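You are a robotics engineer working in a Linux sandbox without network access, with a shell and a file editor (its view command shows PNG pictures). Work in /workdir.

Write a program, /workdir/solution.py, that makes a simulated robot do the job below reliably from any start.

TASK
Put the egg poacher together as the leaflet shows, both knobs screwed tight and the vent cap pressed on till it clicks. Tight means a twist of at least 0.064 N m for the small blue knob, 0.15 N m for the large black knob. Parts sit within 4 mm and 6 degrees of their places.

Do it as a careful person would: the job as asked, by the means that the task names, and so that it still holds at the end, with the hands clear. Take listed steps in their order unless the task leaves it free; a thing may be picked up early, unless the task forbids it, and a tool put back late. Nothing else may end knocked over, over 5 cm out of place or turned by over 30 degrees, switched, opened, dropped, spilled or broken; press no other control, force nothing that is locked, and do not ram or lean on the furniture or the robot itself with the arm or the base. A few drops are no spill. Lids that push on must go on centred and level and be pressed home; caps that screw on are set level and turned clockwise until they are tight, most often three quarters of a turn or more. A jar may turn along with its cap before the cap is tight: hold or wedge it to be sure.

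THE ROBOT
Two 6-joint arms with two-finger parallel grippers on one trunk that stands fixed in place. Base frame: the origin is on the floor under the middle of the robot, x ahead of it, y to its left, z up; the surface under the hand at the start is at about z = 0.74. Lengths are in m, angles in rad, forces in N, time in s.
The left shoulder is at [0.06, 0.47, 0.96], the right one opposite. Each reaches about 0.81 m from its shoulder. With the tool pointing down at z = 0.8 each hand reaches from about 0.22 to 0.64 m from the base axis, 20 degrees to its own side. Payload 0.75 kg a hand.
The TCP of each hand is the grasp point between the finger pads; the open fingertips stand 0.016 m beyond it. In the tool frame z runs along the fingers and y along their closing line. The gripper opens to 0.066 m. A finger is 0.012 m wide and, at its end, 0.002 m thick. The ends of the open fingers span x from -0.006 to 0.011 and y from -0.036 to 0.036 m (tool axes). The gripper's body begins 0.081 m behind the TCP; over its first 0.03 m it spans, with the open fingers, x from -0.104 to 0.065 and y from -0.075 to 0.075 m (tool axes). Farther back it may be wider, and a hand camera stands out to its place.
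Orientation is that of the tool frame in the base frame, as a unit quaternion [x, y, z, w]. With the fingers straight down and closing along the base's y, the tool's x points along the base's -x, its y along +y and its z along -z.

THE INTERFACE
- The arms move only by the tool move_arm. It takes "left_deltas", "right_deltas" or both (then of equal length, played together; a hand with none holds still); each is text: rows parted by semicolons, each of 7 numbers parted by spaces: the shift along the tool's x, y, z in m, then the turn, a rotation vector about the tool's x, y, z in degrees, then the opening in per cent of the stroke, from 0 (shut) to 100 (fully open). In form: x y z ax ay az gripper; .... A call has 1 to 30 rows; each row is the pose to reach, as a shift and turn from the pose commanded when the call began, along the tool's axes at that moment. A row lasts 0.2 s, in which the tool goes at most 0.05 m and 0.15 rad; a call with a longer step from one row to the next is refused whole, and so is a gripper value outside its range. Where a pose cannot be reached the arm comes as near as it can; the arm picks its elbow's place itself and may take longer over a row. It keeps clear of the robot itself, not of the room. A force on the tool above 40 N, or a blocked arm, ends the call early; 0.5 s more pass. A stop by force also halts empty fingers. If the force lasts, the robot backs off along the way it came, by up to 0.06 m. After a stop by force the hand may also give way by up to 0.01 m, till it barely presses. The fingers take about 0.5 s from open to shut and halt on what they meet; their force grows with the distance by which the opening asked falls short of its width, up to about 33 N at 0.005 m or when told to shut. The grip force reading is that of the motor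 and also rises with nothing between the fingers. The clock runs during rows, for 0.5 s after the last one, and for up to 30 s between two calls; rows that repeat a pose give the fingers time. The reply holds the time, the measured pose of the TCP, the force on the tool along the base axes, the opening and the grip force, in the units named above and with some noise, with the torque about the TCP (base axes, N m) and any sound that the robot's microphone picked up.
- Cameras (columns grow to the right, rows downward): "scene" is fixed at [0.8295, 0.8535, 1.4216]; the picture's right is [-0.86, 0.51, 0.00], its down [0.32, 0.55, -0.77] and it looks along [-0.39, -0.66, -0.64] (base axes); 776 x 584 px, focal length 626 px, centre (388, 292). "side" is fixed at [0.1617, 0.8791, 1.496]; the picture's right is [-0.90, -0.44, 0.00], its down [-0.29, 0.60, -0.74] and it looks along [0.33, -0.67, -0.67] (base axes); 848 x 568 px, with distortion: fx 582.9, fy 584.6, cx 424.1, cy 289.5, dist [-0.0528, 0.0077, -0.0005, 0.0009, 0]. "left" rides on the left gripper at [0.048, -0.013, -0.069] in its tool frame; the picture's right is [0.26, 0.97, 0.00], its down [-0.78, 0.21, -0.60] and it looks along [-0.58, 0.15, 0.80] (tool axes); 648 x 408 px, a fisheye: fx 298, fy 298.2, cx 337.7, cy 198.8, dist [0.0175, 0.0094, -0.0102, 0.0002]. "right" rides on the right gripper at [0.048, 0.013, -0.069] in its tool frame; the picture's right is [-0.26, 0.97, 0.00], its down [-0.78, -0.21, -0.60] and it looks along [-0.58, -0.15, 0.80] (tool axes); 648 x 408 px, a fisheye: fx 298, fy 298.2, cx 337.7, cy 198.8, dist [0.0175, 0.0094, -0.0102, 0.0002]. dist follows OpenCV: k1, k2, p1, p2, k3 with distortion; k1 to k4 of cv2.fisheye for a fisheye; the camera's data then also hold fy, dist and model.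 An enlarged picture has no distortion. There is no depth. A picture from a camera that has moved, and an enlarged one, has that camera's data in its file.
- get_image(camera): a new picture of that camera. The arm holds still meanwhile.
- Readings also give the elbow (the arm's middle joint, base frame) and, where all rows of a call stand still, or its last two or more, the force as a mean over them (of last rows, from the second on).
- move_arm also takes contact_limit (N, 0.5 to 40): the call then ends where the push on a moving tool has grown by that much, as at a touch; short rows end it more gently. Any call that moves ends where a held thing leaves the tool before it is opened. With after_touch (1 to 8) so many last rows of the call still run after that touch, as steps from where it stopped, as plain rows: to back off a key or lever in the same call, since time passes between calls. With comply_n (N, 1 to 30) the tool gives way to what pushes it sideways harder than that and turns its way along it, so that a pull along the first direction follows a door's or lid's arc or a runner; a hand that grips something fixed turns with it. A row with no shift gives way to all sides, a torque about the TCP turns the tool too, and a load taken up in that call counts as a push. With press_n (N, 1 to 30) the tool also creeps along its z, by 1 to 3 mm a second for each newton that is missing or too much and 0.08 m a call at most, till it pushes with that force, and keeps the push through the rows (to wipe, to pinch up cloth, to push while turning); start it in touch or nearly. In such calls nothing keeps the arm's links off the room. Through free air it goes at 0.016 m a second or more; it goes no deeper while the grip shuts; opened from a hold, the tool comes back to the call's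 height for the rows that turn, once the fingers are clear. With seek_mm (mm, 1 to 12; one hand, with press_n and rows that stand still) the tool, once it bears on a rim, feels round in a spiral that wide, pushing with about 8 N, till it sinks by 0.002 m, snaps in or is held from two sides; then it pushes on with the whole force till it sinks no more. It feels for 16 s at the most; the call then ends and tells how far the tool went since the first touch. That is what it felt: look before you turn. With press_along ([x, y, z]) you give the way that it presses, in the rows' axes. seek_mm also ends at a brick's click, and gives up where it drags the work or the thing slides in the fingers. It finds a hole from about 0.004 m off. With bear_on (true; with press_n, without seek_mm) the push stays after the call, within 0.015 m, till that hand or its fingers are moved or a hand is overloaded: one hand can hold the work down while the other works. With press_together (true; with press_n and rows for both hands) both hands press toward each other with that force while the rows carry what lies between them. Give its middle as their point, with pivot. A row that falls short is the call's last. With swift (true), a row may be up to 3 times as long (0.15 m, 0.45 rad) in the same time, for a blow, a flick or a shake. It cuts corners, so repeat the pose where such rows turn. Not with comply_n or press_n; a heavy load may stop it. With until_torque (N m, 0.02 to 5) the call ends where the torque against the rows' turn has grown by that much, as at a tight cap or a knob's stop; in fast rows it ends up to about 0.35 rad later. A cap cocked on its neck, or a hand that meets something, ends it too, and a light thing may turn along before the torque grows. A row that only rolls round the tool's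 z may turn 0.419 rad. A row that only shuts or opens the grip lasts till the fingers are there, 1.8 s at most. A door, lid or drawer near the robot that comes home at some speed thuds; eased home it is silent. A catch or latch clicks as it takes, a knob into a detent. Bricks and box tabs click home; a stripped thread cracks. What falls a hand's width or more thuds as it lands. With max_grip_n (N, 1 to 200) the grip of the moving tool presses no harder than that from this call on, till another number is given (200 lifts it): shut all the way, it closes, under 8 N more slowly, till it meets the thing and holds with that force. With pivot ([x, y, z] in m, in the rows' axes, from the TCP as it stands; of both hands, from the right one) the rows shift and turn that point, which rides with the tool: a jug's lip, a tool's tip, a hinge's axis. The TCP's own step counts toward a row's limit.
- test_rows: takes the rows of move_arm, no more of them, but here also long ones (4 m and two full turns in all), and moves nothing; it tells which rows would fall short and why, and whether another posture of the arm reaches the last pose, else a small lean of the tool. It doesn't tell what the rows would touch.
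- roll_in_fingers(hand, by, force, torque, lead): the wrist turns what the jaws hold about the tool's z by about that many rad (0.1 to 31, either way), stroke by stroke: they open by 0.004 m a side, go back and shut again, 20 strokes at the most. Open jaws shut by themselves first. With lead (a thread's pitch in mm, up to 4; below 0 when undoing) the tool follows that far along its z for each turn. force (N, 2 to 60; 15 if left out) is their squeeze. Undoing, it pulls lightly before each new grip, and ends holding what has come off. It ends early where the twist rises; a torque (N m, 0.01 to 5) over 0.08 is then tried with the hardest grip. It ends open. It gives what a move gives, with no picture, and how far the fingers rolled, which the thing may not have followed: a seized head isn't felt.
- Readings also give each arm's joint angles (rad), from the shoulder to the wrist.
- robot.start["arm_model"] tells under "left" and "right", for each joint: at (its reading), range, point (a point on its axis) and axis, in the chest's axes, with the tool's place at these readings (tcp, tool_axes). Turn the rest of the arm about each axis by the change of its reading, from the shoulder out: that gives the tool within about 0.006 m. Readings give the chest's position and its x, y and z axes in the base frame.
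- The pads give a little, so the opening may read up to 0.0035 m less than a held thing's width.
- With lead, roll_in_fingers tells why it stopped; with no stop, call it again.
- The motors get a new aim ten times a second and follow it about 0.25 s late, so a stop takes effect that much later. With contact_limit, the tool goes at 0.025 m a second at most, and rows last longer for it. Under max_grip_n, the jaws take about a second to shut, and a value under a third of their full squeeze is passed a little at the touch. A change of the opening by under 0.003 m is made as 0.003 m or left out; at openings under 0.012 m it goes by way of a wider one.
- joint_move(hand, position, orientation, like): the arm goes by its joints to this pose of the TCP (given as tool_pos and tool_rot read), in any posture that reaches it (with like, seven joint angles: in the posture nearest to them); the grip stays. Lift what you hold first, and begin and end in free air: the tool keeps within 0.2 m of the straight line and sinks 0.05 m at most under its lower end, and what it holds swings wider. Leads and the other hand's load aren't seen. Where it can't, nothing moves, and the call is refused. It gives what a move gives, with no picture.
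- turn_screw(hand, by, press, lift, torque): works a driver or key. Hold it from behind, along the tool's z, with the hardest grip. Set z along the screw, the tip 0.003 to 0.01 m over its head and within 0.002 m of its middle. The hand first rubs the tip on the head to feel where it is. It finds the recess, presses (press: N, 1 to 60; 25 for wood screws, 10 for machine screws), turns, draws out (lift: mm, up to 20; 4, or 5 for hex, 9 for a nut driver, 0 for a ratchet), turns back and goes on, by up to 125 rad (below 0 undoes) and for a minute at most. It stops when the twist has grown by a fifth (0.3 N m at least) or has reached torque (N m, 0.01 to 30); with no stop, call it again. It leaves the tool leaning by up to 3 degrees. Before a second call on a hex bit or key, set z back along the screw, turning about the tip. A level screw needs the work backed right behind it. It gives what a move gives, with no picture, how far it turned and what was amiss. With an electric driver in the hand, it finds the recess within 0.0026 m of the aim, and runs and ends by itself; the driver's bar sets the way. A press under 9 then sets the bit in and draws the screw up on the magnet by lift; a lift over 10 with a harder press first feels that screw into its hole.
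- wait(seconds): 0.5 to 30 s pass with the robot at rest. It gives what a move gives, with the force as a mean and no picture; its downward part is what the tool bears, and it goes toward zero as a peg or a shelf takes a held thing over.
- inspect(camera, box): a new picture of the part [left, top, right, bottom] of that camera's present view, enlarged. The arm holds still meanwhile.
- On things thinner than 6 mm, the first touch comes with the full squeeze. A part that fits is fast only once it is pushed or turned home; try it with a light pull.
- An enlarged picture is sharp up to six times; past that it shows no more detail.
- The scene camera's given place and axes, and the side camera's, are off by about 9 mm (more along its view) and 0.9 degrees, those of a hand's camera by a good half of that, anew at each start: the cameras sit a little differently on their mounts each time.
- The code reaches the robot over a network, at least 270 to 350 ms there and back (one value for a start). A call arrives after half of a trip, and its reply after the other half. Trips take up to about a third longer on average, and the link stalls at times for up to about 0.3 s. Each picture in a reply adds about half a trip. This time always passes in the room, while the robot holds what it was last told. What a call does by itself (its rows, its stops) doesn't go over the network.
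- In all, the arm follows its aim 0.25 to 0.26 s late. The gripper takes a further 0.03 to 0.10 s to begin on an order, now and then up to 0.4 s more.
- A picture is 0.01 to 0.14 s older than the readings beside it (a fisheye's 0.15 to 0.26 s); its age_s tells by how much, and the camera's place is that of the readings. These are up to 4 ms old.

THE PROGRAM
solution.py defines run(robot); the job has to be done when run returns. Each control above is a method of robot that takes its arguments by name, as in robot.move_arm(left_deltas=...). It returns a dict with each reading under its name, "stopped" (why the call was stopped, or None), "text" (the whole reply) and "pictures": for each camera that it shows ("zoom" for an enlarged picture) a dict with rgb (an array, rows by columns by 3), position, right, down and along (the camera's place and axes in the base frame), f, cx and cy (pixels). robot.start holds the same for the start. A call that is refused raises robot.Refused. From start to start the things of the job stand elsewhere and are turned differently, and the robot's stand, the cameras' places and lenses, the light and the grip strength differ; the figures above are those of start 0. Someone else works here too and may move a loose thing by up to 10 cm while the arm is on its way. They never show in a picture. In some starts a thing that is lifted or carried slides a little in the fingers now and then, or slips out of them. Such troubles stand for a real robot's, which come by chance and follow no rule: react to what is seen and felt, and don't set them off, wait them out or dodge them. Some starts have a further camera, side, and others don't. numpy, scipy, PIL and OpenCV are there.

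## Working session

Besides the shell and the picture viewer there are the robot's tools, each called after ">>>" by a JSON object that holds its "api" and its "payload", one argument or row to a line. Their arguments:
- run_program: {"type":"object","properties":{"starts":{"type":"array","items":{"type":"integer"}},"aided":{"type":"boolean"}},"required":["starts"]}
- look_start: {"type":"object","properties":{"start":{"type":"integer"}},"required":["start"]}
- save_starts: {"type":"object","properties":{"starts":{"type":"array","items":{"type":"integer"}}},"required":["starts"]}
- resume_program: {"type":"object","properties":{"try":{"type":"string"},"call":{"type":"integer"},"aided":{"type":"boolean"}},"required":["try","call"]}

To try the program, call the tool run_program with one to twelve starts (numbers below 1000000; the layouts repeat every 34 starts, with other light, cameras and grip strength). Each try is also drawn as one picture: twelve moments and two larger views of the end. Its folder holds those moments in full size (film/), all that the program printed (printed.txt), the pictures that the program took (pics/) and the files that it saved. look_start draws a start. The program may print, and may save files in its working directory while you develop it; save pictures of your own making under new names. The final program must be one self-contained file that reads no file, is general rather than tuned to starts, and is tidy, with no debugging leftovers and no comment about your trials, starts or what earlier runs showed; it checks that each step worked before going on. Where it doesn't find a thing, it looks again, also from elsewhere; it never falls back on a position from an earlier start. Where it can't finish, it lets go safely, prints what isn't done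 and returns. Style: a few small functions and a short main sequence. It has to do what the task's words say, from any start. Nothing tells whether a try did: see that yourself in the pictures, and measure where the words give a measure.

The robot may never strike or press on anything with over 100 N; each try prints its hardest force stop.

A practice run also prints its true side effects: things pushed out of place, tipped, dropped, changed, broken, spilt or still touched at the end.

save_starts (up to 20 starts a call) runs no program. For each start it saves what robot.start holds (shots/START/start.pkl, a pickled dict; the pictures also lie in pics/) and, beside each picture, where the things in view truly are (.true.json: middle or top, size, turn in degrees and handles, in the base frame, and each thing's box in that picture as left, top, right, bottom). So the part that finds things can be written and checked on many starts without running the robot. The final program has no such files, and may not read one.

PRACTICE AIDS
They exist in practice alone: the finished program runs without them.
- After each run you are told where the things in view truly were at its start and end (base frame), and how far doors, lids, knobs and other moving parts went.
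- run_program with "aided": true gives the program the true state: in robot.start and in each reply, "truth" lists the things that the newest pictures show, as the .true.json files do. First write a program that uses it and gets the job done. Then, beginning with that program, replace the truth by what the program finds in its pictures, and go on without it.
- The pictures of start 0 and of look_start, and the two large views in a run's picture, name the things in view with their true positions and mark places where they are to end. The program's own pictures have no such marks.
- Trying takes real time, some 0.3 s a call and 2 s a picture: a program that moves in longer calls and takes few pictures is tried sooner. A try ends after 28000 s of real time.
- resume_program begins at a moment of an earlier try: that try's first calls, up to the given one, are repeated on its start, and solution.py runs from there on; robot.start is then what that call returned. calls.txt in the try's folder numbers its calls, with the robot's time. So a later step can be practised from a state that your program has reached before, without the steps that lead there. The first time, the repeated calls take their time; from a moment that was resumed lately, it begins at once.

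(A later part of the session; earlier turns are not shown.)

```bash
cd /workdir; cat src/c_arm.py src/d_bench.py
```

```text
# ---------------------------------------------------------------- arms

JOINTS = [0, 1, 3, 4, 5, 6]
ROLL = 2.85
STIFFNESS = np.array([250, 250, 250, 100, 145, 25])
HOLD = np.array([0, -15, -4, 0, 0, 0]) * 1e-3  # the command's lead over the joints at the start and after a stop
ERROR_SIZE = np.array([15, 25, 35, 50, 50, 40, 0.7, 0.3, 0.5, 6, 6, 6, 2, 2, 3]) * 1e-3


class Arm:
    """One arm with its hand camera.

    `error` holds what the readings don't tell: six joint offsets, the camera's
    offset on its mount and a shift of the base. Poses are true poses throughout.
    """

    def __init__(self, robot, name):
        self.robot, self.name, start = robot, name, robot.start
        model, picture = start["arm_model"][name], start["pictures"][name]
        self.zero, self.limits = np.array(model["at"])[JOINTS], np.array(model["range"])[JOINTS]
        self.pivots = np.array(model["point"])[JOINTS] + start["chest position"]
        self.axes = np.array(model["axis"])[JOINTS]
        self.axes /= norm(self.axes)[:, None]
        self.shoulder = self.pivots[1]
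        self.rest = frame(np.add(model["tcp"], start["chest position"]), rot(rotvec(np.transpose(model["tool_axes"]))))
        self.stated_mount = self.mount = inverse(self.rest) @ camera_pose(picture)
        self.q, self.command, self.sag = self.zero.copy(), self.zero + HOLD, np.zeros(6)
        self.reading, self.asked, self.heard = start, STROKE, ""
        self.load, self.held = None, np.eye(4)
        self.clockwise = np.eye(6)[5] * np.sign(self.axes[5] @ self.rest[:3, 2])
        self.white = table_colour(picture["rgb"])
        self.error, self.sightings, self.landmarks, self.mount_match = np.zeros(15), [], {}, 0
        at_tool = np.c_[self.chain(self.q)[1][:3], np.zeros((3, 9))] / (6 * MM)
        self.prior = np.diag(ERROR_SIZE ** -2.0) + at_tool.T @ at_tool
        self.error_spread = np.linalg.inv(self.prior)
        self.calibrate_mount(picture)

    def read(self, key):
        return np.array(self.reading[f"{self.name}_{key}"])

    # -- kinematics

    def chain(self, q):
        """The tool pose and its Jacobian at these joint angles."""
        motion, axes, pivots = np.eye(4), [], []
        for axis, pivot, angle in zip(self.axes, self.pivots, q - self.zero):
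            axes.append(motion[:3, :3] @ axis)
            pivots.append(apply(motion, pivot))
            turn = rot(axis * angle)
            motion = motion @ frame(pivot - turn @ pivot, turn)
        pose = motion @ self.rest
        return pose, np.hstack([np.cross(axes, pose[:3, 3] - pivots), axes]).T

    def true_chain(self, q):
        pose, jacobian = self.chain(q + self.error[:6])
        pose[:3, 3] += self.error[12:]
        return pose, jacobian

    @property
    def tool(self):
        return self.true_chain(self.q)[0]

    def reach(self, q):
        return norm(self.chain(q)[0][:2, 3] - self.shoulder[:2])

    def play(self, q):
        """How far each joint's command can go to and fro before friction lets the joint follow."""
        return np.array([4, 82 * self.reach(q), 16, 5, 8, 8]) * 1e-3

    def holding(self, q):
        """The command that bears the arm's weight at these joint angles, in the middle of the play."""
        return q + np.array([0, -40 * self.reach(q), -8, 0, 0, 0]) * 1e-3 + self.sag

    def solve(self, goal, q=None, spare=0.2):
        """Joint angles for a tool pose, or None where it is out of reach with so much bend to spare."""
        if norm(backed(goal, 0.2)[:3, 3] - self.shoulder) > 0.62:
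            return None
        if q is None:
            swing = -bearing(goal[:3, 3] - self.shoulder)
            q = np.array([swing, 0.7, 1.3, 0, 1.1, wrap(swing + bearing(-goal[:3, 0]))])
        for _ in range(20):
            pose, jacobian = self.true_chain(q)
            miss = twist_between(pose, goal)
            if abs(miss).max() < 1e-5:
                q = np.r_[q[:5], np.clip(wrap(q[5]), -3, 3)]
                inside = (q > self.limits[:, 0] + 0.03) & (q < self.limits[:, 1] - 0.03)
                return q if inside.all() and q[2] > 0.1 + spare and q[4] > 0.05 + spare / 2 else None
            step = np.linalg.solve(jacobian.T @ jacobian + 1e-7 * np.eye(6), jacobian.T @ miss)
            q = q + step * min(1, 0.4 / abs(step).max())
        return None

    def solve_all(self, goals):
        """Joint angles for all these poses, or None unless there is room for corrections at each."""
        joints = []
        for goal in goals:
            joints.append(self.solve(goal))
            if joints[-1] is None or abs(joints[-1][5]) > ROLL:
                return None
        return np.array(joints)

    def must_solve(self, goal, q=None):
        q = self.solve(goal, q, spare=0)
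        if q is None:
            raise Failure(f"a pose is out of the {self.name} arm's reach")
        return q

    def leaning(self, point, yaw, lean):
        """The tool pose at a point: camera looking toward `yaw`, fingers leaning away from the shoulder."""
        across = np.cross(heading(bearing(point - self.shoulder)), UP)
        return frame(point, rot(across * lean) @ rot(yaw * UP) @ DOWN)

    def reaching(self, point, yaw):
        """The most upright reachable pose at a point."""
        for lean in np.arange(0, 55, 3) * DEG:
            pose = self.leaning(point, yaw, lean)
            if self.solve(pose) is not None:
                return pose
        raise Failure(f"a place is out of the {self.name} arm's reach")

    # -- motion

    def send(self, commands, opening=None, **options):
        """Play joint commands as rows and take in the reply."""
        self.asked = self.asked if opening is None else opening
        origin = inverse(self.chain(self.command)[0])
        poses = [origin @ self.chain(command)[0] for command in commands]
        rows = [np.r_[pose[:3, 3], rotvec(pose[:3, :3]) / DEG, 100 * self.asked / STROKE] for pose in poses]
        steps = np.array([twist_between(a, b) for a, b in zip([np.eye(4)] + poses, poses)])
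        if norm(steps[:, :3]).max() > 0.048 or norm(steps[:, 3:]).max() > 0.145:
            options["swift"] = True
        options[f"{self.name}_deltas"] = ";".join(" ".join(f"{value:.5f}" for value in row) for row in rows)
        try:
            reply = self.robot.move_arm(**options)
        except self.robot.Refused as refusal:
            raise Failure(f"a move was refused ({refusal})") from refusal
        self.command = commands[-1].copy()
        self.take_in(reply)

    def take_in(self, reply):
        self.reading, self.heard = reply, self.heard + reply.get("heard", "")
        q = self.read("joint angles")[JOINTS]
        pose, jacobian = self.chain(q)
        gain = np.linalg.solve(jacobian[:3] @ jacobian[:3].T + 0.03 * np.eye(3), jacobian[:3]).T
        self.q = q + gain @ (self.read("tool_pos") - pose[:3, 3])
        if reply["stopped"] or "out of reach" in reply["text"]:
            self.command = self.q + HOLD

    def follow(self, path, opening=None, learn=0.03):
        """Run a joint path, leading each joint by its play; correct the sag by up to `learn` from the result."""
        for first in range(0, len(path), 30):
            rows = path[first:first + 30]
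            half, before, commands = self.play(rows[-1]) / 2, self.q, []
            lead = np.clip(self.command - self.holding(self.q), -half, half)
            for previous, q in zip([self.q] + rows, rows):
                lead = np.where(abs(q - previous) > 3e-4, np.sign(q - previous) * half, lead)
                commands.append(self.holding(q) + lead)
            self.send(commands, opening)
            if self.reading["stopped"]:
                raise Failure(f"the {self.name} arm was stopped: {self.reading['stopped']}")
            lag = self.command - self.holding(self.q)
            sliding = (abs(self.q - before) > 2e-3) & (abs(lead) >= half)
            self.sag = self.sag + np.clip(lag - np.where(sliding, lead, np.clip(lag, -half, half)), -learn, learn)

    def move(self, *goals, opening=None, speed=1.0):
        """Go through these tool poses in straight lines, more gently with a load."""
        shift, turn = np.multiply((0.032, 0.09) if self.load else (0.045, 0.25), speed)
        path = [self.q]
        for goal in goals:
            start, end = path[-1], self.must_solve(goal)
            origin, jacobian = self.true_chain(start)
            swing = max(abs(end - start).max(), norm(jacobian[3:] @ (end - start)))
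            size = max(norm(goal[:3, 3] - origin[:3, 3]) / shift, swing / turn)
            for t in np.linspace(0, 1, int(size + 2.5) + 1)[1:]:
                share = t * t * (2.5 - 1.5 * t) if size > 2 else t * (2 - t)
                q = start + share * (end - start)
                on_line = frame(origin[:3, 3] + share * (goal[:3, 3] - origin[:3, 3]), self.true_chain(q)[0][:3, :3])
                exact = self.solve(on_line, q)
                path.append(q if exact is None else exact)
        self.follow(path[1:], opening)

    def raised(self, pose, height):
        """The pose lifted to this height, and drawn in toward the shoulder if need be."""
        pose = lifted(pose, max(0, height - pose[2, 3]))
        inward = -heading(bearing(pose[:3, 3] - self.shoulder))
        for distance in np.cumsum(np.arange(30)) * MM:
            drawn = frame(pose[:3, 3] + distance * inward, pose[:3, :3])
            if self.solve(drawn) is not None:
                return drawn
        return pose

    def travel(self, goal, height=TABLE + 0.17, opening=None):
        """Go to a pose by way of a safe height."""
        far = norm(goal[:2, 3] - self.tool[:2, 3]) > 0.01
        ends = [self.raised(pose, height) for pose in (self.tool, goal) if far and pose[2, 3] < height - 0.01]
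        self.move(*ends, goal, opening=opening)

    def trim(self, goal, learn=0.005):
        """A short, exact move that leaves elbow and forearm still where they are nearly right."""
        q = self.solve(goal, self.q, spare=0)
        q = self.q.copy() if q is None else q
        still = [j for j in (2, 3) if abs(q[j] - self.q[j]) < 0.016]
        q[still] = self.q[still]
        pose, jacobian = self.true_chain(q)
        slope, miss = jacobian[np.ix_([0, 1, 2, 5], [0, 1, 4, 5])], twist_between(pose, goal)[[0, 1, 2, 5]]
        q[[0, 1, 4, 5]] += np.linalg.solve(slope.T @ slope + 5e-4 * np.eye(4), slope.T @ miss)
        self.follow([self.q + share * (q - self.q) for share in (0.6, 0.9, 1, 1)], learn=learn)

    def settle(self, goal, tolerance=MM):
        """Trim until the tool is there. If it doesn't get there, what holds it back is not taken for sag."""
        sag = self.sag
        for _ in range(4):
            miss = twist_between(self.tool, goal)
            if norm(miss[:3] * [1, 1, 0.5]) < tolerance and norm(miss[3:]) < 1.5 * DEG:
                return
            (self.trim if norm(miss[:3]) < 0.04 and norm(miss[3:]) < 8 * DEG else self.move)(goal)
        self.sag = (sag + self.sag) / 2

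    def grip(self, opening):
        self.send([self.command], opening)
        return float(self.read("opening"))

    def glide(self, change, rows, **options):
        """Change the joint command evenly; True if it ran without a stop."""
        self.send([self.command + change * share for share in np.linspace(0, 1, rows + 1)[1:]], **options)
        return not self.reading["stopped"]

    def roll(self, angle, **options):
        """Turn the hand clockwise by this angle, or as far as it goes; True if it ran without a stop."""
        now = self.q @ self.clockwise
        return self.glide(self.clockwise * (np.clip(now + angle, -ROLL, ROLL) - now), 30, **options)

    def bear(self, newtons):
        """Make the soft arm press straight down with about this force; with none, its joints rest where they are."""
        push = self.true_chain(self.q)[1][2] * -newtons / STIFFNESS
        push[1] += np.sign(push[1]) * self.play(self.q)[1] / 2
        self.glide(self.holding(self.q) + push - self.command, 2 + int(newtons / 5))

    def stir(self, middle, width):
        """Feel round in a widening spiral about this shift, by waist and wrist alone, and end in its middle."""
        spiral = heading(np.linspace(0, 7 * np.pi, 30))[:, :2] * np.r_[0, np.linspace(0.4, 1, 27), 0.3, 0][:, None] * width
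        changes = np.zeros((30, 6))
        changes[:, [0, 4]] = np.linalg.solve(self.true_chain(self.q)[1][:2, [0, 4]], (middle + spiral).T).T
        self.send(self.command + changes + np.sign(np.diff(changes, axis=0, prepend=0)) * self.play(self.q) / 2)

    # -- camera and calibration

    def camera(self, q):
        """The true camera pose and its Jacobian with respect to `error`."""
        tool, jacobian = self.true_chain(q)
        pose = tool @ nudged(np.eye(4), self.error[6:12]) @ self.mount
        at_tool = np.hstack([jacobian, np.kron(np.eye(2), tool[:3, :3]), np.eye(6, 3)])
        return pose, shift_matrix(pose[:3, 3] - tool[:3, 3]) @ at_tool

    def look(self):
        picture = self.robot.get_image(camera=self.name)["pictures"][self.name]
        if self.mount_match < 0.7 and not self.load:
            self.calibrate_mount(picture)
        return self.view_of(picture)

    def view_of(self, picture):
        pose, jacobian = self.chain(self.q)
        self.q = self.q + np.linalg.solve(jacobian, twist_between(pose, camera_pose(picture) @ inverse(self.stated_mount)))
        view = View(picture, self.white)
        view.q, view.opening = self.q, float(self.read("opening"))
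        self.place_view(view)
        for side in (-1, 1):
            corners = [finger_corners(view.opening, side, length) for length in (*np.arange(0, 0.09, 0.01), 0.11)]
            view.hide(apply(self.tool, np.vstack(corners)), 3)
        return view

    def place_view(self, view):
        view.camera, jacobian = self.camera(view.q)
        view.spread = jacobian @ self.error_spread @ jacobian.T + np.diag([MM] * 3 + [0.004] * 3) ** 2

    def calibrate_mount(self, picture):
        """Find the camera's true place on the hand from the fingers' silhouette."""
        guess = inverse(self.stated_mount)
        shift = shift_matrix(guess[:3, 3])
        spread = shift @ np.diag([3.5 * MM, 3.5 * MM, 7 * MM, 0.008, 0.008, 0.008]) ** 2 @ shift.T
        edges = finger_edges(float(self.read("opening")))
        fit = fit_edges(View(picture, self.white), lambda _: edges, guess, spread, 45)
        if fit.match > self.mount_match:
            self.mount, self.mount_match = inverse(fit.pose), fit.match

    def note(self, view, fit, landmark, height):
        """Keep the sighting of a level part at a known height."""
        spread = fit.spread[:5, :5] * 4 + np.diag([1.2 * MM, 1.2 * MM, 0.8 * MM, 0.004, 0.004]) ** 2
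        self.sightings.append((view.q, inverse(view.camera) @ fit.pose, np.linalg.inv(spread), landmark, height))

    def calibrate(self):
        """Estimate `error` anew from all the sightings."""
        places = {}
        for _ in range(6):
            terms = []
            for q, seen, weight, mark, z in self.sightings:
                camera, jacobian = self.camera(q)
                pose = camera @ seen
                miss = np.r_[pose[:3, 3] - [*places.setdefault(mark, pose[:2, 3]), z], np.cross(UP, pose[:3, 2])[:2]]
                terms.append((mark, miss, (shift_matrix(pose[:3, 3] - camera[:3, 3]) @ jacobian)[:5], weight))
            marks = list(places)
            normal = np.eye(15 + 2 * len(marks))
            normal[:15, :15] = self.prior
            pull = np.r_[-self.prior @ self.error, np.zeros(2 * len(marks))]
            for mark, miss, jacobian, weight in terms:
                full = np.c_[jacobian, -np.kron([other == mark for other in marks], np.eye(5, 2))]
                weight = weight / (1 + miss @ weight @ miss / 15)
                normal += full.T @ weight @ full
                pull -= full.T @ weight @ miss
            step = np.linalg.solve(normal, pull)
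            self.error = self.error + step[:15]
            places = {mark: places[mark] + shift for mark, shift in zip(marks, step[15:].reshape(-1, 2))}
        self.error_spread, self.landmarks = np.linalg.inv(normal)[:15, :15], places


def camera_pose(picture):
    return frame(picture["position"], rot(rotvec(np.transpose([picture[key] for key in ("right", "down", "along")]))))


def table_colour(rgb):
    colours = cv2.blur(rgb, (5, 5))[::4, ::4].reshape(-1, 3).astype(np.float32) + 1
    warmth = np.log(colours[:, 0] / colours[:, 2])
    bluish = (warmth < np.percentile(warmth, 25)) & (colours[:, 1] > 60)
    near = abs(warmth - np.median(warmth[bluish]) - 0.02) < 0.07
    return np.median(colours[near & (colours[:, 1] > 60)], 0)


# ---------------------------------------------------------------- the things on the table

SURVEY = ((0.33, 0.36, 0), (0.28, 0.10, 0), (0.44, 0.15, -20), (0.50, 0.30, -70),
          (0.54, 0.30, 20), (0.45, 0.35, 90), (0.52, 0.50, 20))
PARKING = (0.33, 0.45, 0)


@dataclass(eq=False)
class Thing:
    """A part as last seen. `moves` counts its moves, for it is a landmark only while it stays put."""
    part: Part
    pose: np.ndarray
    level: float = TABLE
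    votes: np.ndarray = 0.0
    moves: int = 0
    fitted: bool = False

    @property
    def xy(self):
        return self.pose[:2, 3]

    @property
    def yaw(self):
        return bearing(self.pose[:, 0])

    @property
    def top(self):
        return self.level + self.part.height * MM

    @property
    def aloft(self):
        return self.level > TABLE + 0.01

    @property
    def tumbled(self):
        return self.pose[2, 2] < 0.7

    @property
    def landmark(self):
        return self.part.name, self.moves

    @property
    def footprint(self):
        """Upright cylinders (x, y, radius, top) that enclose it."""
        handle = [[*apply(self.pose, np.array([r * MM, 0, 0]))[:2], 0.016, self.top] for r in range(115, 240, 15)]
        return np.array([[*self.xy, self.part.radius, self.top]] + handle * (self.part is PAN))

    def moved_to(self, xy, level, yaw):
        """Expect it at a new place, and turned about like this."""
        self.pose, self.level, self.moves = upright(xy, level, yaw), level, self.moves + 1
        self.votes = 0.02 * np.cos(YAWS - yaw) ** 15 - 0.25 * (abs(wrap(YAWS - yaw)) > 30 * DEG)

    def vote(self, view):
        """Let a view have its say on which way the thing is turned."""
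        if self.part.period:
            nearness = min(1, 0.25 / norm(self.pose[:3, 3] - view.camera[:3, 3]))
            self.votes = self.votes + yaw_votes(view, self.part, self.pose[:3, 3]) * nearness ** 2
            if self.votes.max() > 0.06:
                self.pose = upright(self.xy, self.pose[2, 3], elected(self.votes))

    def update(self, view, fit):
        self.pose = fit.pose if self.tumbled else upright(fit.xy, fit.pose[2, 3], self.yaw)
        self.vote(view)
        if self.part is CARRIER and abs(wrap(fit.yaw - self.yaw, CARRIER.period)) < 3 * DEG:
            self.pose = upright(fit.xy, fit.pose[2, 3], fit.yaw)


def gap(cylinders, others):
    """The least free distance between two sets of footprints."""
    return (norm(cylinders[:, None, :2] - others[:, :2]) - cylinders[:, 2:3] - others[:, 2]).min()


def swept(cylinders, shift):
    """The footprints that these pass through on a straight shift."""
    return np.vstack([cylinders + np.r_[share * shift, 0, 0] for share in np.linspace(0, 1, 21)])


class Bench:
    """Both arms and all the parts. `busy` is the arm over the table, `witness` the one that last saw the pan."""

    def __init__(self, robot):
        self.left, self.right = self.arms = Arm(robot, "left"), Arm(robot, "right")
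        self.things, self.busy, self.witness = [], None, None
        self.places, self.room, self.reserved = np.zeros((0, 2)), np.zeros(0), np.zeros((0, 4))

    def __getitem__(self, part):
        return next(thing for thing in self.things if thing.part is part)

    @property
    def stack(self):
        return [thing for thing in self.things if thing.fitted]

    def footprints(self, *spared):
        return np.vstack([thing.footprint for thing in self.things if thing not in spared])

    def use(self, arm):
        """Park the other arm, so that this one has the table to itself."""
        if self.busy not in (None, arm):
            self.busy.travel(overlook(self.busy, *PARKING), opening=STROKE)
        self.busy = arm
        return arm


def overlook(arm, x, y, yaw):
    side = np.sign(arm.shoulder[1])
    return frame([x, side * y, TABLE + 0.26], rot(side * yaw * DEG * UP) @ rot([0, 10 * DEG, 0]) @ DOWN)


def sweep(bench, arm, turn):
    """Pictures of this arm's half of the table."""
    views = []
    for x, y, yaw in SURVEY:
        bench.use(arm).travel(overlook(arm, x, y, yaw + turn), opening=STROKE)
        views.append(arm.look())
    return views


def calibrate_on(arm, views):
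    for _ in range(2):
        arm.sightings = []
        for view in views:
            for part, fit in find_large(view).items():
                arm.note(view, fit, (part.name, 0), TABLE)
        arm.calibrate()
        for view in views:
            arm.place_view(view)


def identify(views, parts, known=()):
    """Things for these parts, at the places that most views agree on and that nothing else claims."""
    claims, things = [], []
    for part in set(parts):
        seen = [(view, fit) for view in views for fit in find(view, part)]
        for _, first in seen:
            near = [(view, fit) for view, fit in seen if norm(fit.xy - first.xy) < 0.025]
            claims.append((sum(credit(view, part, fit) for view, fit in near), part, near))
    for _, part, near in sorted(claims, key=lambda claim: -claim[0]):
        thing = Thing(part, np.eye(4))
        for view, fit in sorted(near, key=lambda pair: pair[1].quality):
            thing.update(view, fit)
        wanted = sum(other.part is part for other in things) < parts.count(part)
        if wanted and all(gap(thing.footprint[:1], other.footprint) > -0.02 for other in (*known, *things)):
            things.append(thing)
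    return things


def map_table(views, things):
    """Places on the table and how far each lies from its edge or from anything unknown."""
    grid = np.stack(np.broadcast_arrays(*np.ix_(*(np.arange(*span, 0.01) for span in AREA.T)), TABLE), -1)
    table = sum(bare_table(view, grid) for view in views) > 0
    for x, y, radius, _ in np.vstack([thing.footprint for thing in things]):
        table |= norm(grid[..., :2] - [x, y]) < radius + 0.02
    table = cv2.morphologyEx(np.pad(table.astype(np.uint8), 3), cv2.MORPH_CLOSE, np.ones((3, 3)))
    room = cv2.distanceTransform(table, cv2.DIST_L2, 5)[3:-3, 3:-3] * 0.01
    return grid[..., :2].reshape(-1, 2), room.ravel()


def survey(bench):
    """Calibrate both arms and find every part, looking from new stations until none is missing."""
    parts = [part for part in LARGE + SMALL for _ in range(part.count)]
    views = {arm: [] for arm in bench.arms}
    for turn in (0, 30, -30):
        for arm in bench.arms:
            views[arm] += sweep(bench, arm, turn)
            calibrate_on(arm, views[arm])
        bench.things = identify(sum(views.values(), []), parts)
        if len(bench.things) == len(parts):
            bench.places, bench.room = map_table(sum(views.values(), []), bench.things)
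            return
    raise Failure("not all the parts are in sight")


def vicinity(thing, slack):
    return thing.xy + np.array([[-slack], [slack]])


def unclaimed(bench, thing, xy):
    """Whether no other thing that looks like this one is known to stand here."""
    part = thing.part
    return all(norm(xy - other.xy) > max(part.radius, 0.025) for other in bench.things if norm(other.xy - thing.xy) > 0.02
               and (other.part.colour is part.colour or {part, other.part} <= set(LARGE)))


def sight(bench, arm, thing, view, slack, least=0.15):
    """Update a thing from a view in which it stands within `slack` of where it was; False if too little shows."""
    part, far = thing.part, slack > 0.01
    guess = thing.pose if thing.tumbled else upright(thing.xy, thing.level, thing.yaw)
    fit = fit_part(view, part, guess, min(slack, 6 * MM))
    fits = [fit] if fit.match > (0.45 if far or fit.shown < 0.15 else 0.2) and fit.shown > (0.45 if far else least) else []
    if far:
        found = find(view, part, vicinity(thing, slack), thing.level, bare=not (thing.fitted or thing.aloft))
        fits += [fit for fit in found if unclaimed(bench, thing, fit.xy)]
    if not fits:
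        return False
    fit = max(fits, key=lambda fit: fit.match - norm(fit.xy - thing.xy))
    if norm(fit.xy - thing.xy) > 0.02:
        thing.moved_to(fit.xy, thing.level, thing.yaw)
    if part in LARGE and fit.match > 0.4 and not (part is LID and thing.aloft):
        seen = inverse(view.camera) @ fit.pose
        arm.note(view, fit, thing.landmark, thing.level)
        arm.calibrate()
        arm.place_view(view)
        fit.pose = view.camera @ seen
    thing.update(view, fit)
    return True


def must_see(bench, arm, thing, view, slack):
    yaw = thing.yaw
    seen = sight(bench, arm, thing, view, slack)
    thing.fitted &= seen
    if not seen or (thing.part in (PAN, CUP) and abs(wrap(thing.yaw - yaw)) > 25 * DEG):
        raise Failure(f"the {thing.part.name} is not as it was")


def shift_stack(bench, shift, spared=None):
    for thing in bench.stack:
        if thing is not spared:
            thing.pose = frame(thing.pose[:3, 3] + np.r_[shift, 0], thing.pose[:3, :3])


def sight_stack(bench, arm, view, slack):
    """Update all that is fitted from the rim of the pan or the lid, then from the collar; False if neither shows."""
    rim, collar = bench[LID if bench[LID].fitted else PAN], bench[COLLAR]
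    for thing in bench.stack:
        if thing.part in SMALL and thing.top > rim.top:
            view.hide_part(thing.part, thing.pose)
    seen = False
    for mark, within, least in [(rim, slack, 0.05)] + [(collar, 2 * MM, 0.35)] * collar.fitted:
        before = mark.xy
        if sight(bench, arm, mark, view, within, least):
            shift_stack(bench, mark.xy - before, spared=mark)
            bench.witness, seen = arm, True
    return seen


def inspect_stack(bench, arm, turn=0):
    """Find the pan anew from above, looking along its handle or swung round by `turn` degrees."""
    pan = bench[PAN]
    yaw = pan.yaw + turn * DEG
    point = np.r_[pan.xy, TABLE + 0.23] - 0.05 * heading(yaw)
    bench.use(arm).travel(arm.raised(arm.reaching(point, yaw), 0), TABLE + 0.21, STROKE)
    view = arm.look()
    if not (sight_stack(bench, arm, view, 6 * MM) or sight_stack(bench, arm, view, 0.13)):
        raise Failure("the pan is not where it was")
    if bench[LID].fitted:
        pan.pose = upright(bench[LID].xy, bench[LID].pose[2, 3] - bench[LID].level + TABLE, pan.yaw)
        pan.vote(view)
    return view


def look_at(bench, arm, thing, turn):
    """A view of a thing from above, with the camera swung round it by `turn` degrees."""
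    yaw = bearing(thing.pose[:3, 3] - arm.shoulder) + turn * DEG
    point = np.r_[thing.xy, thing.level + (0.17 if thing.part in LARGE else 0.13)] - 0.02 * heading(yaw)
    bench.use(arm).travel(arm.raised(arm.leaning(point, yaw, 0), 0), max(point[2], TABLE + 0.17), STROKE)
    return arm.look()


def see_posture(bench, thing, views):
    """See whether a small thing stands, lies or is upside down; False if it isn't near where it was."""
    part, poses, votes = thing.part, [], 0
    attitudes = [(0, 0), (0, np.pi)] + [(yaw, np.pi / 2) for yaw in YAWS[::5]]
    for view in views:
        for xy in candidates(view, part, vicinity(thing, 0.13), TABLE):
            fits = [fit_part(view, part, resting(part, xy, *attitude), 4 * MM) for attitude in attitudes]
            clear = max(fit.match * fit.shown for fit in fits) > 0.35 and filling(view, part, upright(xy, TABLE)) > 0.2
            if clear and unclaimed(bench, thing, xy):
                thing.moved_to(xy, TABLE, 0)
                poses = [fit.pose for fit in fits]
                votes += np.array([fit.match * (1 + 0.4 * end_vote(view, part, fit.pose)) for fit in fits])
                break
    if poses:
        thing.pose = poses[np.argmax(votes)]
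    return bool(poses)


def examine(bench, thing):
    """Look for a loose thing from three sides near where it was; False if it isn't there."""
    arm = min(bench.arms, key=lambda arm: norm(thing.xy - arm.shoulder[:2]))
    views = (look_at(bench, arm, thing, turn) for turn in (0, 70, -70))
    if thing.part in TIPPY and not thing.aloft:
        return see_posture(bench, thing, views)
    return sum(sight(bench, arm, thing, view, 0.13) for view in views) > 0


def search(bench, thing):
    """Find a loose thing anew: near where it was, and all over the table if it isn't there or may have fallen."""
    if not thing.aloft and examine(bench, thing):
        return
    views = [view for arm in bench.arms for view in sweep(bench, arm, 15)]
    found = identify(views, [thing.part] * 2, [other for other in bench.things if other is not thing])
    for place in [(guess.xy, guess.level, guess.yaw) for guess in (*found, thing)]:
        thing.moved_to(*place)
        if examine(bench, thing):
            return
    raise Failure(f"the {thing.part.name} is nowhere in sight")
```

```bash
cd /workdir; cat src/e_handling.py
```

```text
# ---------------------------------------------------------------- handling

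GRIPS = {  # part: height of the grip, width between the pads (mm), pads' offset from the roll axis
    CARRIER: (9, 16, 3), LID: (52.5, 14, 3), CUP: (42, 4, 3), COLLAR: (6, 50, 3),
    BLUE_KNOB: (12, 24, 0), BLACK_KNOB: (19, 36, 0), CAP: (9, 18, 2)}
PAD = 10.8 * MM
SHIFTS = (  # how a load may shift in the hand: along and about the tool's axes, downward, and the match it must gain
    ((1, 0.4, 1), (0.01, 0.01, 0.01), 0, 0), ((1, 0.4, 1), (0.01, 0.01, 0.01), 5, 0.03),
    ((2.5, 0.8, 2.5), (0.03, 0.12, 0.05), 0, 0.06), ((6, 2, 6), (0.07, 0.3, 0.12), 0, 0.15))
BODY = np.array([[x, y, -81] for x in (-30, 30) for y in (-75, -40, 40, 75)]
                + [[x, y, z] for x, z in ((-104, -81), (-65, -81), (65, -62), (40, -62)) for y in (-30, 0, 30)]) * MM


def gape(part):
    return min(STROKE, (GRIPS[part][1] + 20) * MM)


def pinches(thing, outward, by_rim):
    """Points at which the pads can meet on a thing, each with the direction of the squeeze."""
    origin, height = thing.pose[:3, 3], GRIPS[thing.part][0] * MM
    if by_rim:
        sides = [heading(outward + turn) for turn in np.arange(135, 226, 15) * DEG]
        return [(origin + (30.5 * side + 23 * UP) * MM, side * np.cos(15 * DEG) - UP * np.sin(15 * DEG))
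                for side in sides if side @ thing.pose[:3, 0] < 0.6]
    if thing.part is CUP:
        return [(origin + 31.5 * MM * thing.pose[:3, 0] + height * UP, thing.pose[:3, 0])]
    return [(origin + height * UP, heading(outward + turn)) for turn in np.arange(0, 180, 15) * DEG]


def grips(arm, thing, lean, by_rim):
    """Tool poses whose fingers lean outward by this angle, each with the pose that the squeeze gives the thing.

    Only a cup may be tipped by the squeeze, and only away from the table.
    """
    for point, squeeze in pinches(thing, bearing(thing.xy - arm.shoulder[:2]), by_rim):
        for side in (-1, 1):
            tool = arm.leaning(point + 4 * MM * np.sin(lean) * UP, bearing(squeeze) - side * np.pi / 2, lean)
            tip = np.cross(squeeze, side * tool[:3, 1])
            squeezed = frame(point, rot(tip)) @ frame(-point) @ thing.pose
            if norm(tip) < 3 * DEG or (thing.part is CUP and squeezed[2, 3] > thing.pose[2, 3] - 2 * MM):
                yield tool @ frame([-GRIPS[thing.part][2] * MM, 0, -PAD]), squeezed


def clearance(bench, tool, thing):
    """How far the open hand stays from the furniture and from the things other than this one."""
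    fingers = [finger_corners(gape(thing.part), side, length) for side in (-1, 1) for length in np.arange(0, 0.08, 0.015)]
    points = apply(tool, np.vstack(fingers + [BODY]))
    x, y, radius, top = bench.footprints(thing).T
    beside = norm(points[:, None, :2] - np.c_[x, y]) - radius
    body = points[-len(BODY):]
    leaflet = 0.72 + 0.3 * (body[:, 2] - TABLE) - body[:, 0] + np.maximum(0, abs(body[:, 1] - 0.2) - 0.33)
    platform = np.maximum(points[:, 0] - 0.195, points[:, 2] - TABLE - 0.05)
    return min(np.maximum(beside, points[:, 2:] - top).min(), body[:, 2].min() - TABLE, leaflet.min(), platform.min())


def reaches(arm, tool):
    """Joint angles at a tool pose if the arm also has room to come and go there, else None."""
    joints = arm.solve_all([tool, backed(tool, 0.03), lifted(tool, 0.01)])
    return None if joints is None or joints[:, 4].min() < 0.17 or abs(joints[:, 3]).max() > 1 else joints[0]


def best_grip(bench, arms, thing, most_lean, suits=None, by_rim=False):
    """The most upright clear grip that reaches a thing and suits its seat, or None.

    A grip is an arm, its tool's pose in the thing's frame and the held thing's pose in the tool's.
    """
    for lean in np.arange(0, most_lean + 1, 4) * DEG:
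        for arm in arms:
            options = []
            for tool, squeezed in grips(arm, thing, lean, by_rim):
                q = reaches(arm, tool)
                free = 0 if q is None else 1 if thing.aloft else clearance(bench, tool, thing)
                if free > 6 * MM and (thing.part in SMALL or q[2] > 0.55):
                    merit = min(free, 0.02) / 0.01 - abs(q[5]) - abs(q[3]) + min(q[2], 0.7)
                    options.append((merit, inverse(thing.pose) @ tool, inverse(tool) @ squeezed))
            for _, grip, held in sorted(options, key=lambda option: -option[0]):
                if suits is None or suits(arm, held):
                    return arm, grip, held
    return None


def workable(bench, arm, tool, thing):
    return clearance(bench, tool, thing) > 0.011 and reaches(arm, tool) is not None


def slanted(part, pose, lean=38 * DEG, roll=0.0):
    """The tool pose across a tumbled part, with the hand leaning toward the part's top."""
    axes = rot(pose[:3, 1] * lean) @ rot((bearing(pose[:, 1]) - np.pi / 2 + roll) * UP) @ DOWN
    point = apply(pose, GRIPS[part][0] * MM * UP) + 4 * MM * np.sin(lean) * UP
    return frame(point, axes) @ frame([-3.5 * MM, 0, -PAD])


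def righting_grip(bench, arms, thing):
    """A leaning grip that can give a tumbled thing a quarter turn, else any that can move it; or None."""
    for attitude in [()] + [(lean * DEG, roll) for lean in (0, 15, -15, 30, -30) for roll in (0, np.pi)]:
        for arm in arms:
            for spin in YAWS[::10] if thing.pose[2, 2] < -0.7 else [0]:
                pose = thing.pose @ upright((0, 0), 0, spin)
                tool = slanted(thing.part, pose, *attitude)
                if workable(bench, arm, tool, thing):
                    return arm, inverse(thing.pose) @ tool, inverse(tool) @ pose
    return None


def pick(bench, thing, choose):
    """Steer the fingers round a thing and lift it a little. choose(arms) gives an arm and a grip."""
    part, choice = thing.part, choose(bench.arms)
    if choice is None:
        raise Failure(f"no grip reaches the {part.name}")
    arm, grip, _ = choice
    for back in (0.1, 0.075, 0.05):
        above = arm.raised(backed(thing.pose @ grip, back), thing.level + (0.17 if part in LARGE else 0.13))
        if arm.solve(above) is not None:
            break
    bench.use(arm).travel(above, opening=STROKE)
    must_see(bench, arm, thing, arm.look(), 6 * MM if thing.aloft or thing.tumbled else 0.03)
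    _, grip, held = choose([arm]) or choice
    if arm.solve(thing.pose @ grip, spare=0.1) is None:
        raise Failure(f"the {part.name} is out of reach now")
    arm.travel(arm.raised(backed(thing.pose @ grip, 0.045), 0), above[2, 3])
    must_see(bench, arm, thing, arm.look(), 5 * MM)
    arm.settle(arm.raised(backed(thing.pose @ grip, 0.045), 0), 3 * MM)
    arm.move(backed(thing.pose @ grip, 0.025), opening=gape(part))
    sight(bench, arm, thing, arm.look(), 2 * MM, 0.25)
    arm.trim(backed(thing.pose @ grip, 0.01))
    arm.settle(thing.pose @ grip)
    arm.load, arm.held = thing, inverse(arm.tool) @ thing.pose @ grip @ held
    arm.held[1, 3] = held[1, 3]
    close_on(arm, thing)
    clear = arm.raised(lifted(arm.tool, 0.02), 0)
    for _ in range(3):
        if arm.tool[2, 3] < clear[2, 3] - 8 * MM:
            arm.move(clear)
    measure_load(arm, arm.look())
    return arm


def holds(arm, part):
    return bool(arm.read("opening") > (GRIPS[part][1] * 0.8 - 2) * MM)


def check_grip(arm, part):
    if not holds(arm, part):
        raise Failure(f"the {part.name} is not in the hand")


def close_on(arm, thing):
    arm.grip(0)
    thing.fitted &= holds(arm, thing.part)
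    check_grip(arm, thing.part)


def measure_load(arm, view):
    """Measure anew how the load lies in the hand, allowing for a slide, and blank it out of the view."""
    part, guess = arm.load.part, arm.tool @ arm.held
    check_grip(arm, part)
    to_part = shift_matrix(guess[:3, 3] - apply(arm.tool, PAD * UP)) @ np.kron(np.eye(2), arm.tool[:3, :3])
    best = 0.3
    for along, about, down, cost in SHIFTS * (part is not LID):
        spread = to_part @ np.diag([*np.multiply(along, MM), *about]) ** 2 @ to_part.T + np.diag(np.eye(6)[2] * down * MM) ** 2
        fit = fit_edges(view, lambda pose: outline(part, view, pose), guess, spread, 4 + 6 * max(*along, down), part.rough * MM)
        if fit.match - cost > best:
            best, arm.held = fit.match - cost, inverse(arm.tool) @ fit.pose
    view.hide_part(part, arm.tool @ arm.held)
    return view


def holding_at(arm, pose):
    """The tool pose that puts the load at this pose."""
    return pose @ inverse(arm.held)


def carry(bench, arm, pose):
    """Take the load to a pose, just high enough to clear what lies on the way."""
    now, part = arm.tool @ arm.held, arm.load.part
    width = max(part.radius, 0.04 + 0.16 * norm(arm.tool[:2, 2]))
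    way = swept(np.array([[*now[:2, 3], width, 0]]), (pose - now)[:2, 3])
    tops = [cylinder[3] for cylinder in bench.footprints(arm.load) if gap(way, cylinder[None]) < 0.02]
    arm.travel(arm.raised(holding_at(arm, pose), 0), max(tops + [TABLE]) + 0.035 + arm.tool[2, 3] - now[2, 3])


def off(arm, pose):
    """How far the load is from this pose."""
    return (arm.tool @ arm.held - pose)[:3, 3]


def descend(arm, pose):
    """Lower the load in short steps until it is at this pose or rests on something."""
    height = off(arm, pose)[2]
    while height > -2 * MM and off(arm, pose)[2] < height + 5.5 * MM:
        height = max(height - 4 * MM, -2.5 * MM)
        arm.trim(holding_at(arm, lifted(pose, height)), learn=0)


def release(arm):
    """Take the strain out of the arm, so that it doesn't spring, and open: a little from a cup, wide from the rest."""
    width = arm.read("opening")
    arm.bear(2)
    arm.grip(min(STROKE, width + (11 if width < 8 * MM else 26) * MM))


def withdraw(arm):
    arm.move(arm.raised(backed(arm.tool, 0.025), 0), arm.raised(backed(arm.tool, 0.05), 0))


def let_go(arm, level):
    """Leave the load where it rests."""
    pose = arm.tool @ arm.held
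    arm.load.moved_to(pose[:2, 3], level, bearing(pose[:, 0]))
    release(arm)
    arm.load = None
    withdraw(arm)


def free_places(bench, arm, least_reach):
    """Clear places on the table for the load: near ones first, and those where it can be taken again upright."""
    thing, places = arm.load, bench.places
    others = np.vstack([bench.footprints(thing), bench.reserved])
    free = np.minimum(bench.room, (norm(places[:, None] - others[:, :2]) - others[:, 2]).min(1)) - thing.part.radius
    reach = norm(places - arm.shoulder[:2]) + 0.03 * (thing.part is CUP)
    cost = norm(places - thing.xy) + 4 * np.maximum(0, 0.04 - free) + 6 * np.maximum(0, reach - 0.55)
    usable = (free > 0.012) & (reach > least_reach) & (reach < 0.74)
    return places[usable][np.argsort(cost[usable])]


def standing_poses(bench, arm):
    """Poses on the table for a load that stood upright."""
    thing, fingers = arm.load, holding_at(arm, upright((0, 0), 0))[:3, 2]
    for xy in free_places(bench, arm, max(0.3, 0.17 + 0.62 * np.arccos(min(1, -fingers[2]))))[:300]:
        for outward in (bearing(thing.xy - arm.shoulder[:2]) - thing.yaw, bearing(fingers)):
            yield upright(xy, TABLE, bearing(xy - arm.shoulder[:2]) - outward)


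def righted_poses(bench, arm):
    """Poses on the table for a tumbled load: upright or nearly so, else such that the next grip can turn it."""
    thing, places = arm.load, free_places(bench, arm, 0.33)[:900:15]
    for tilt in np.array([6, 12, 90, 96, 102, 180]) * DEG:
        for xy in places:
            for pose in (resting(thing.part, xy, yaw, tilt) for yaw in YAWS[::8]):
                if tilt < 1 or workable(bench, arm, slanted(thing.part, pose), thing):
                    yield pose


def put_down(bench, arm):
    """Set the load down at the best free place, or else where it came from."""
    thing = arm.load
    poses = (righted_poses if thing.tumbled else standing_poses)(bench, arm)
    pose = next((pose for pose in poses if workable(bench, arm, holding_at(arm, pose), thing)), None)
    pose, level = (thing.pose, thing.level) if pose is None else (pose, TABLE)
    carry(bench, arm, lifted(pose, 0.025))
    measure_load(arm, arm.look())
    arm.settle(arm.raised(holding_at(arm, lifted(pose, 0.008)), 0), 3 * MM)
    descend(arm, frame(pose[:3, 3] + off(arm, pose) * [1, 1, 0], pose[:3, :3]))
    let_go(arm, level)


def set_aside(bench, thing):
    """Move a thing to a free place within upright reach, with a leaning hand if it lies far off or has tumbled."""
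    def choose(arms):
        if thing.tumbled:
            return righting_grip(bench, arms, thing)
        return (best_grip(bench, arms, thing, 32)
                or (thing.part is CUP and best_grip(bench, arms, thing, 56, by_rim=True))
                or best_grip(bench, arms, thing, 56))

    put_down(bench, pick(bench, thing, choose))
```

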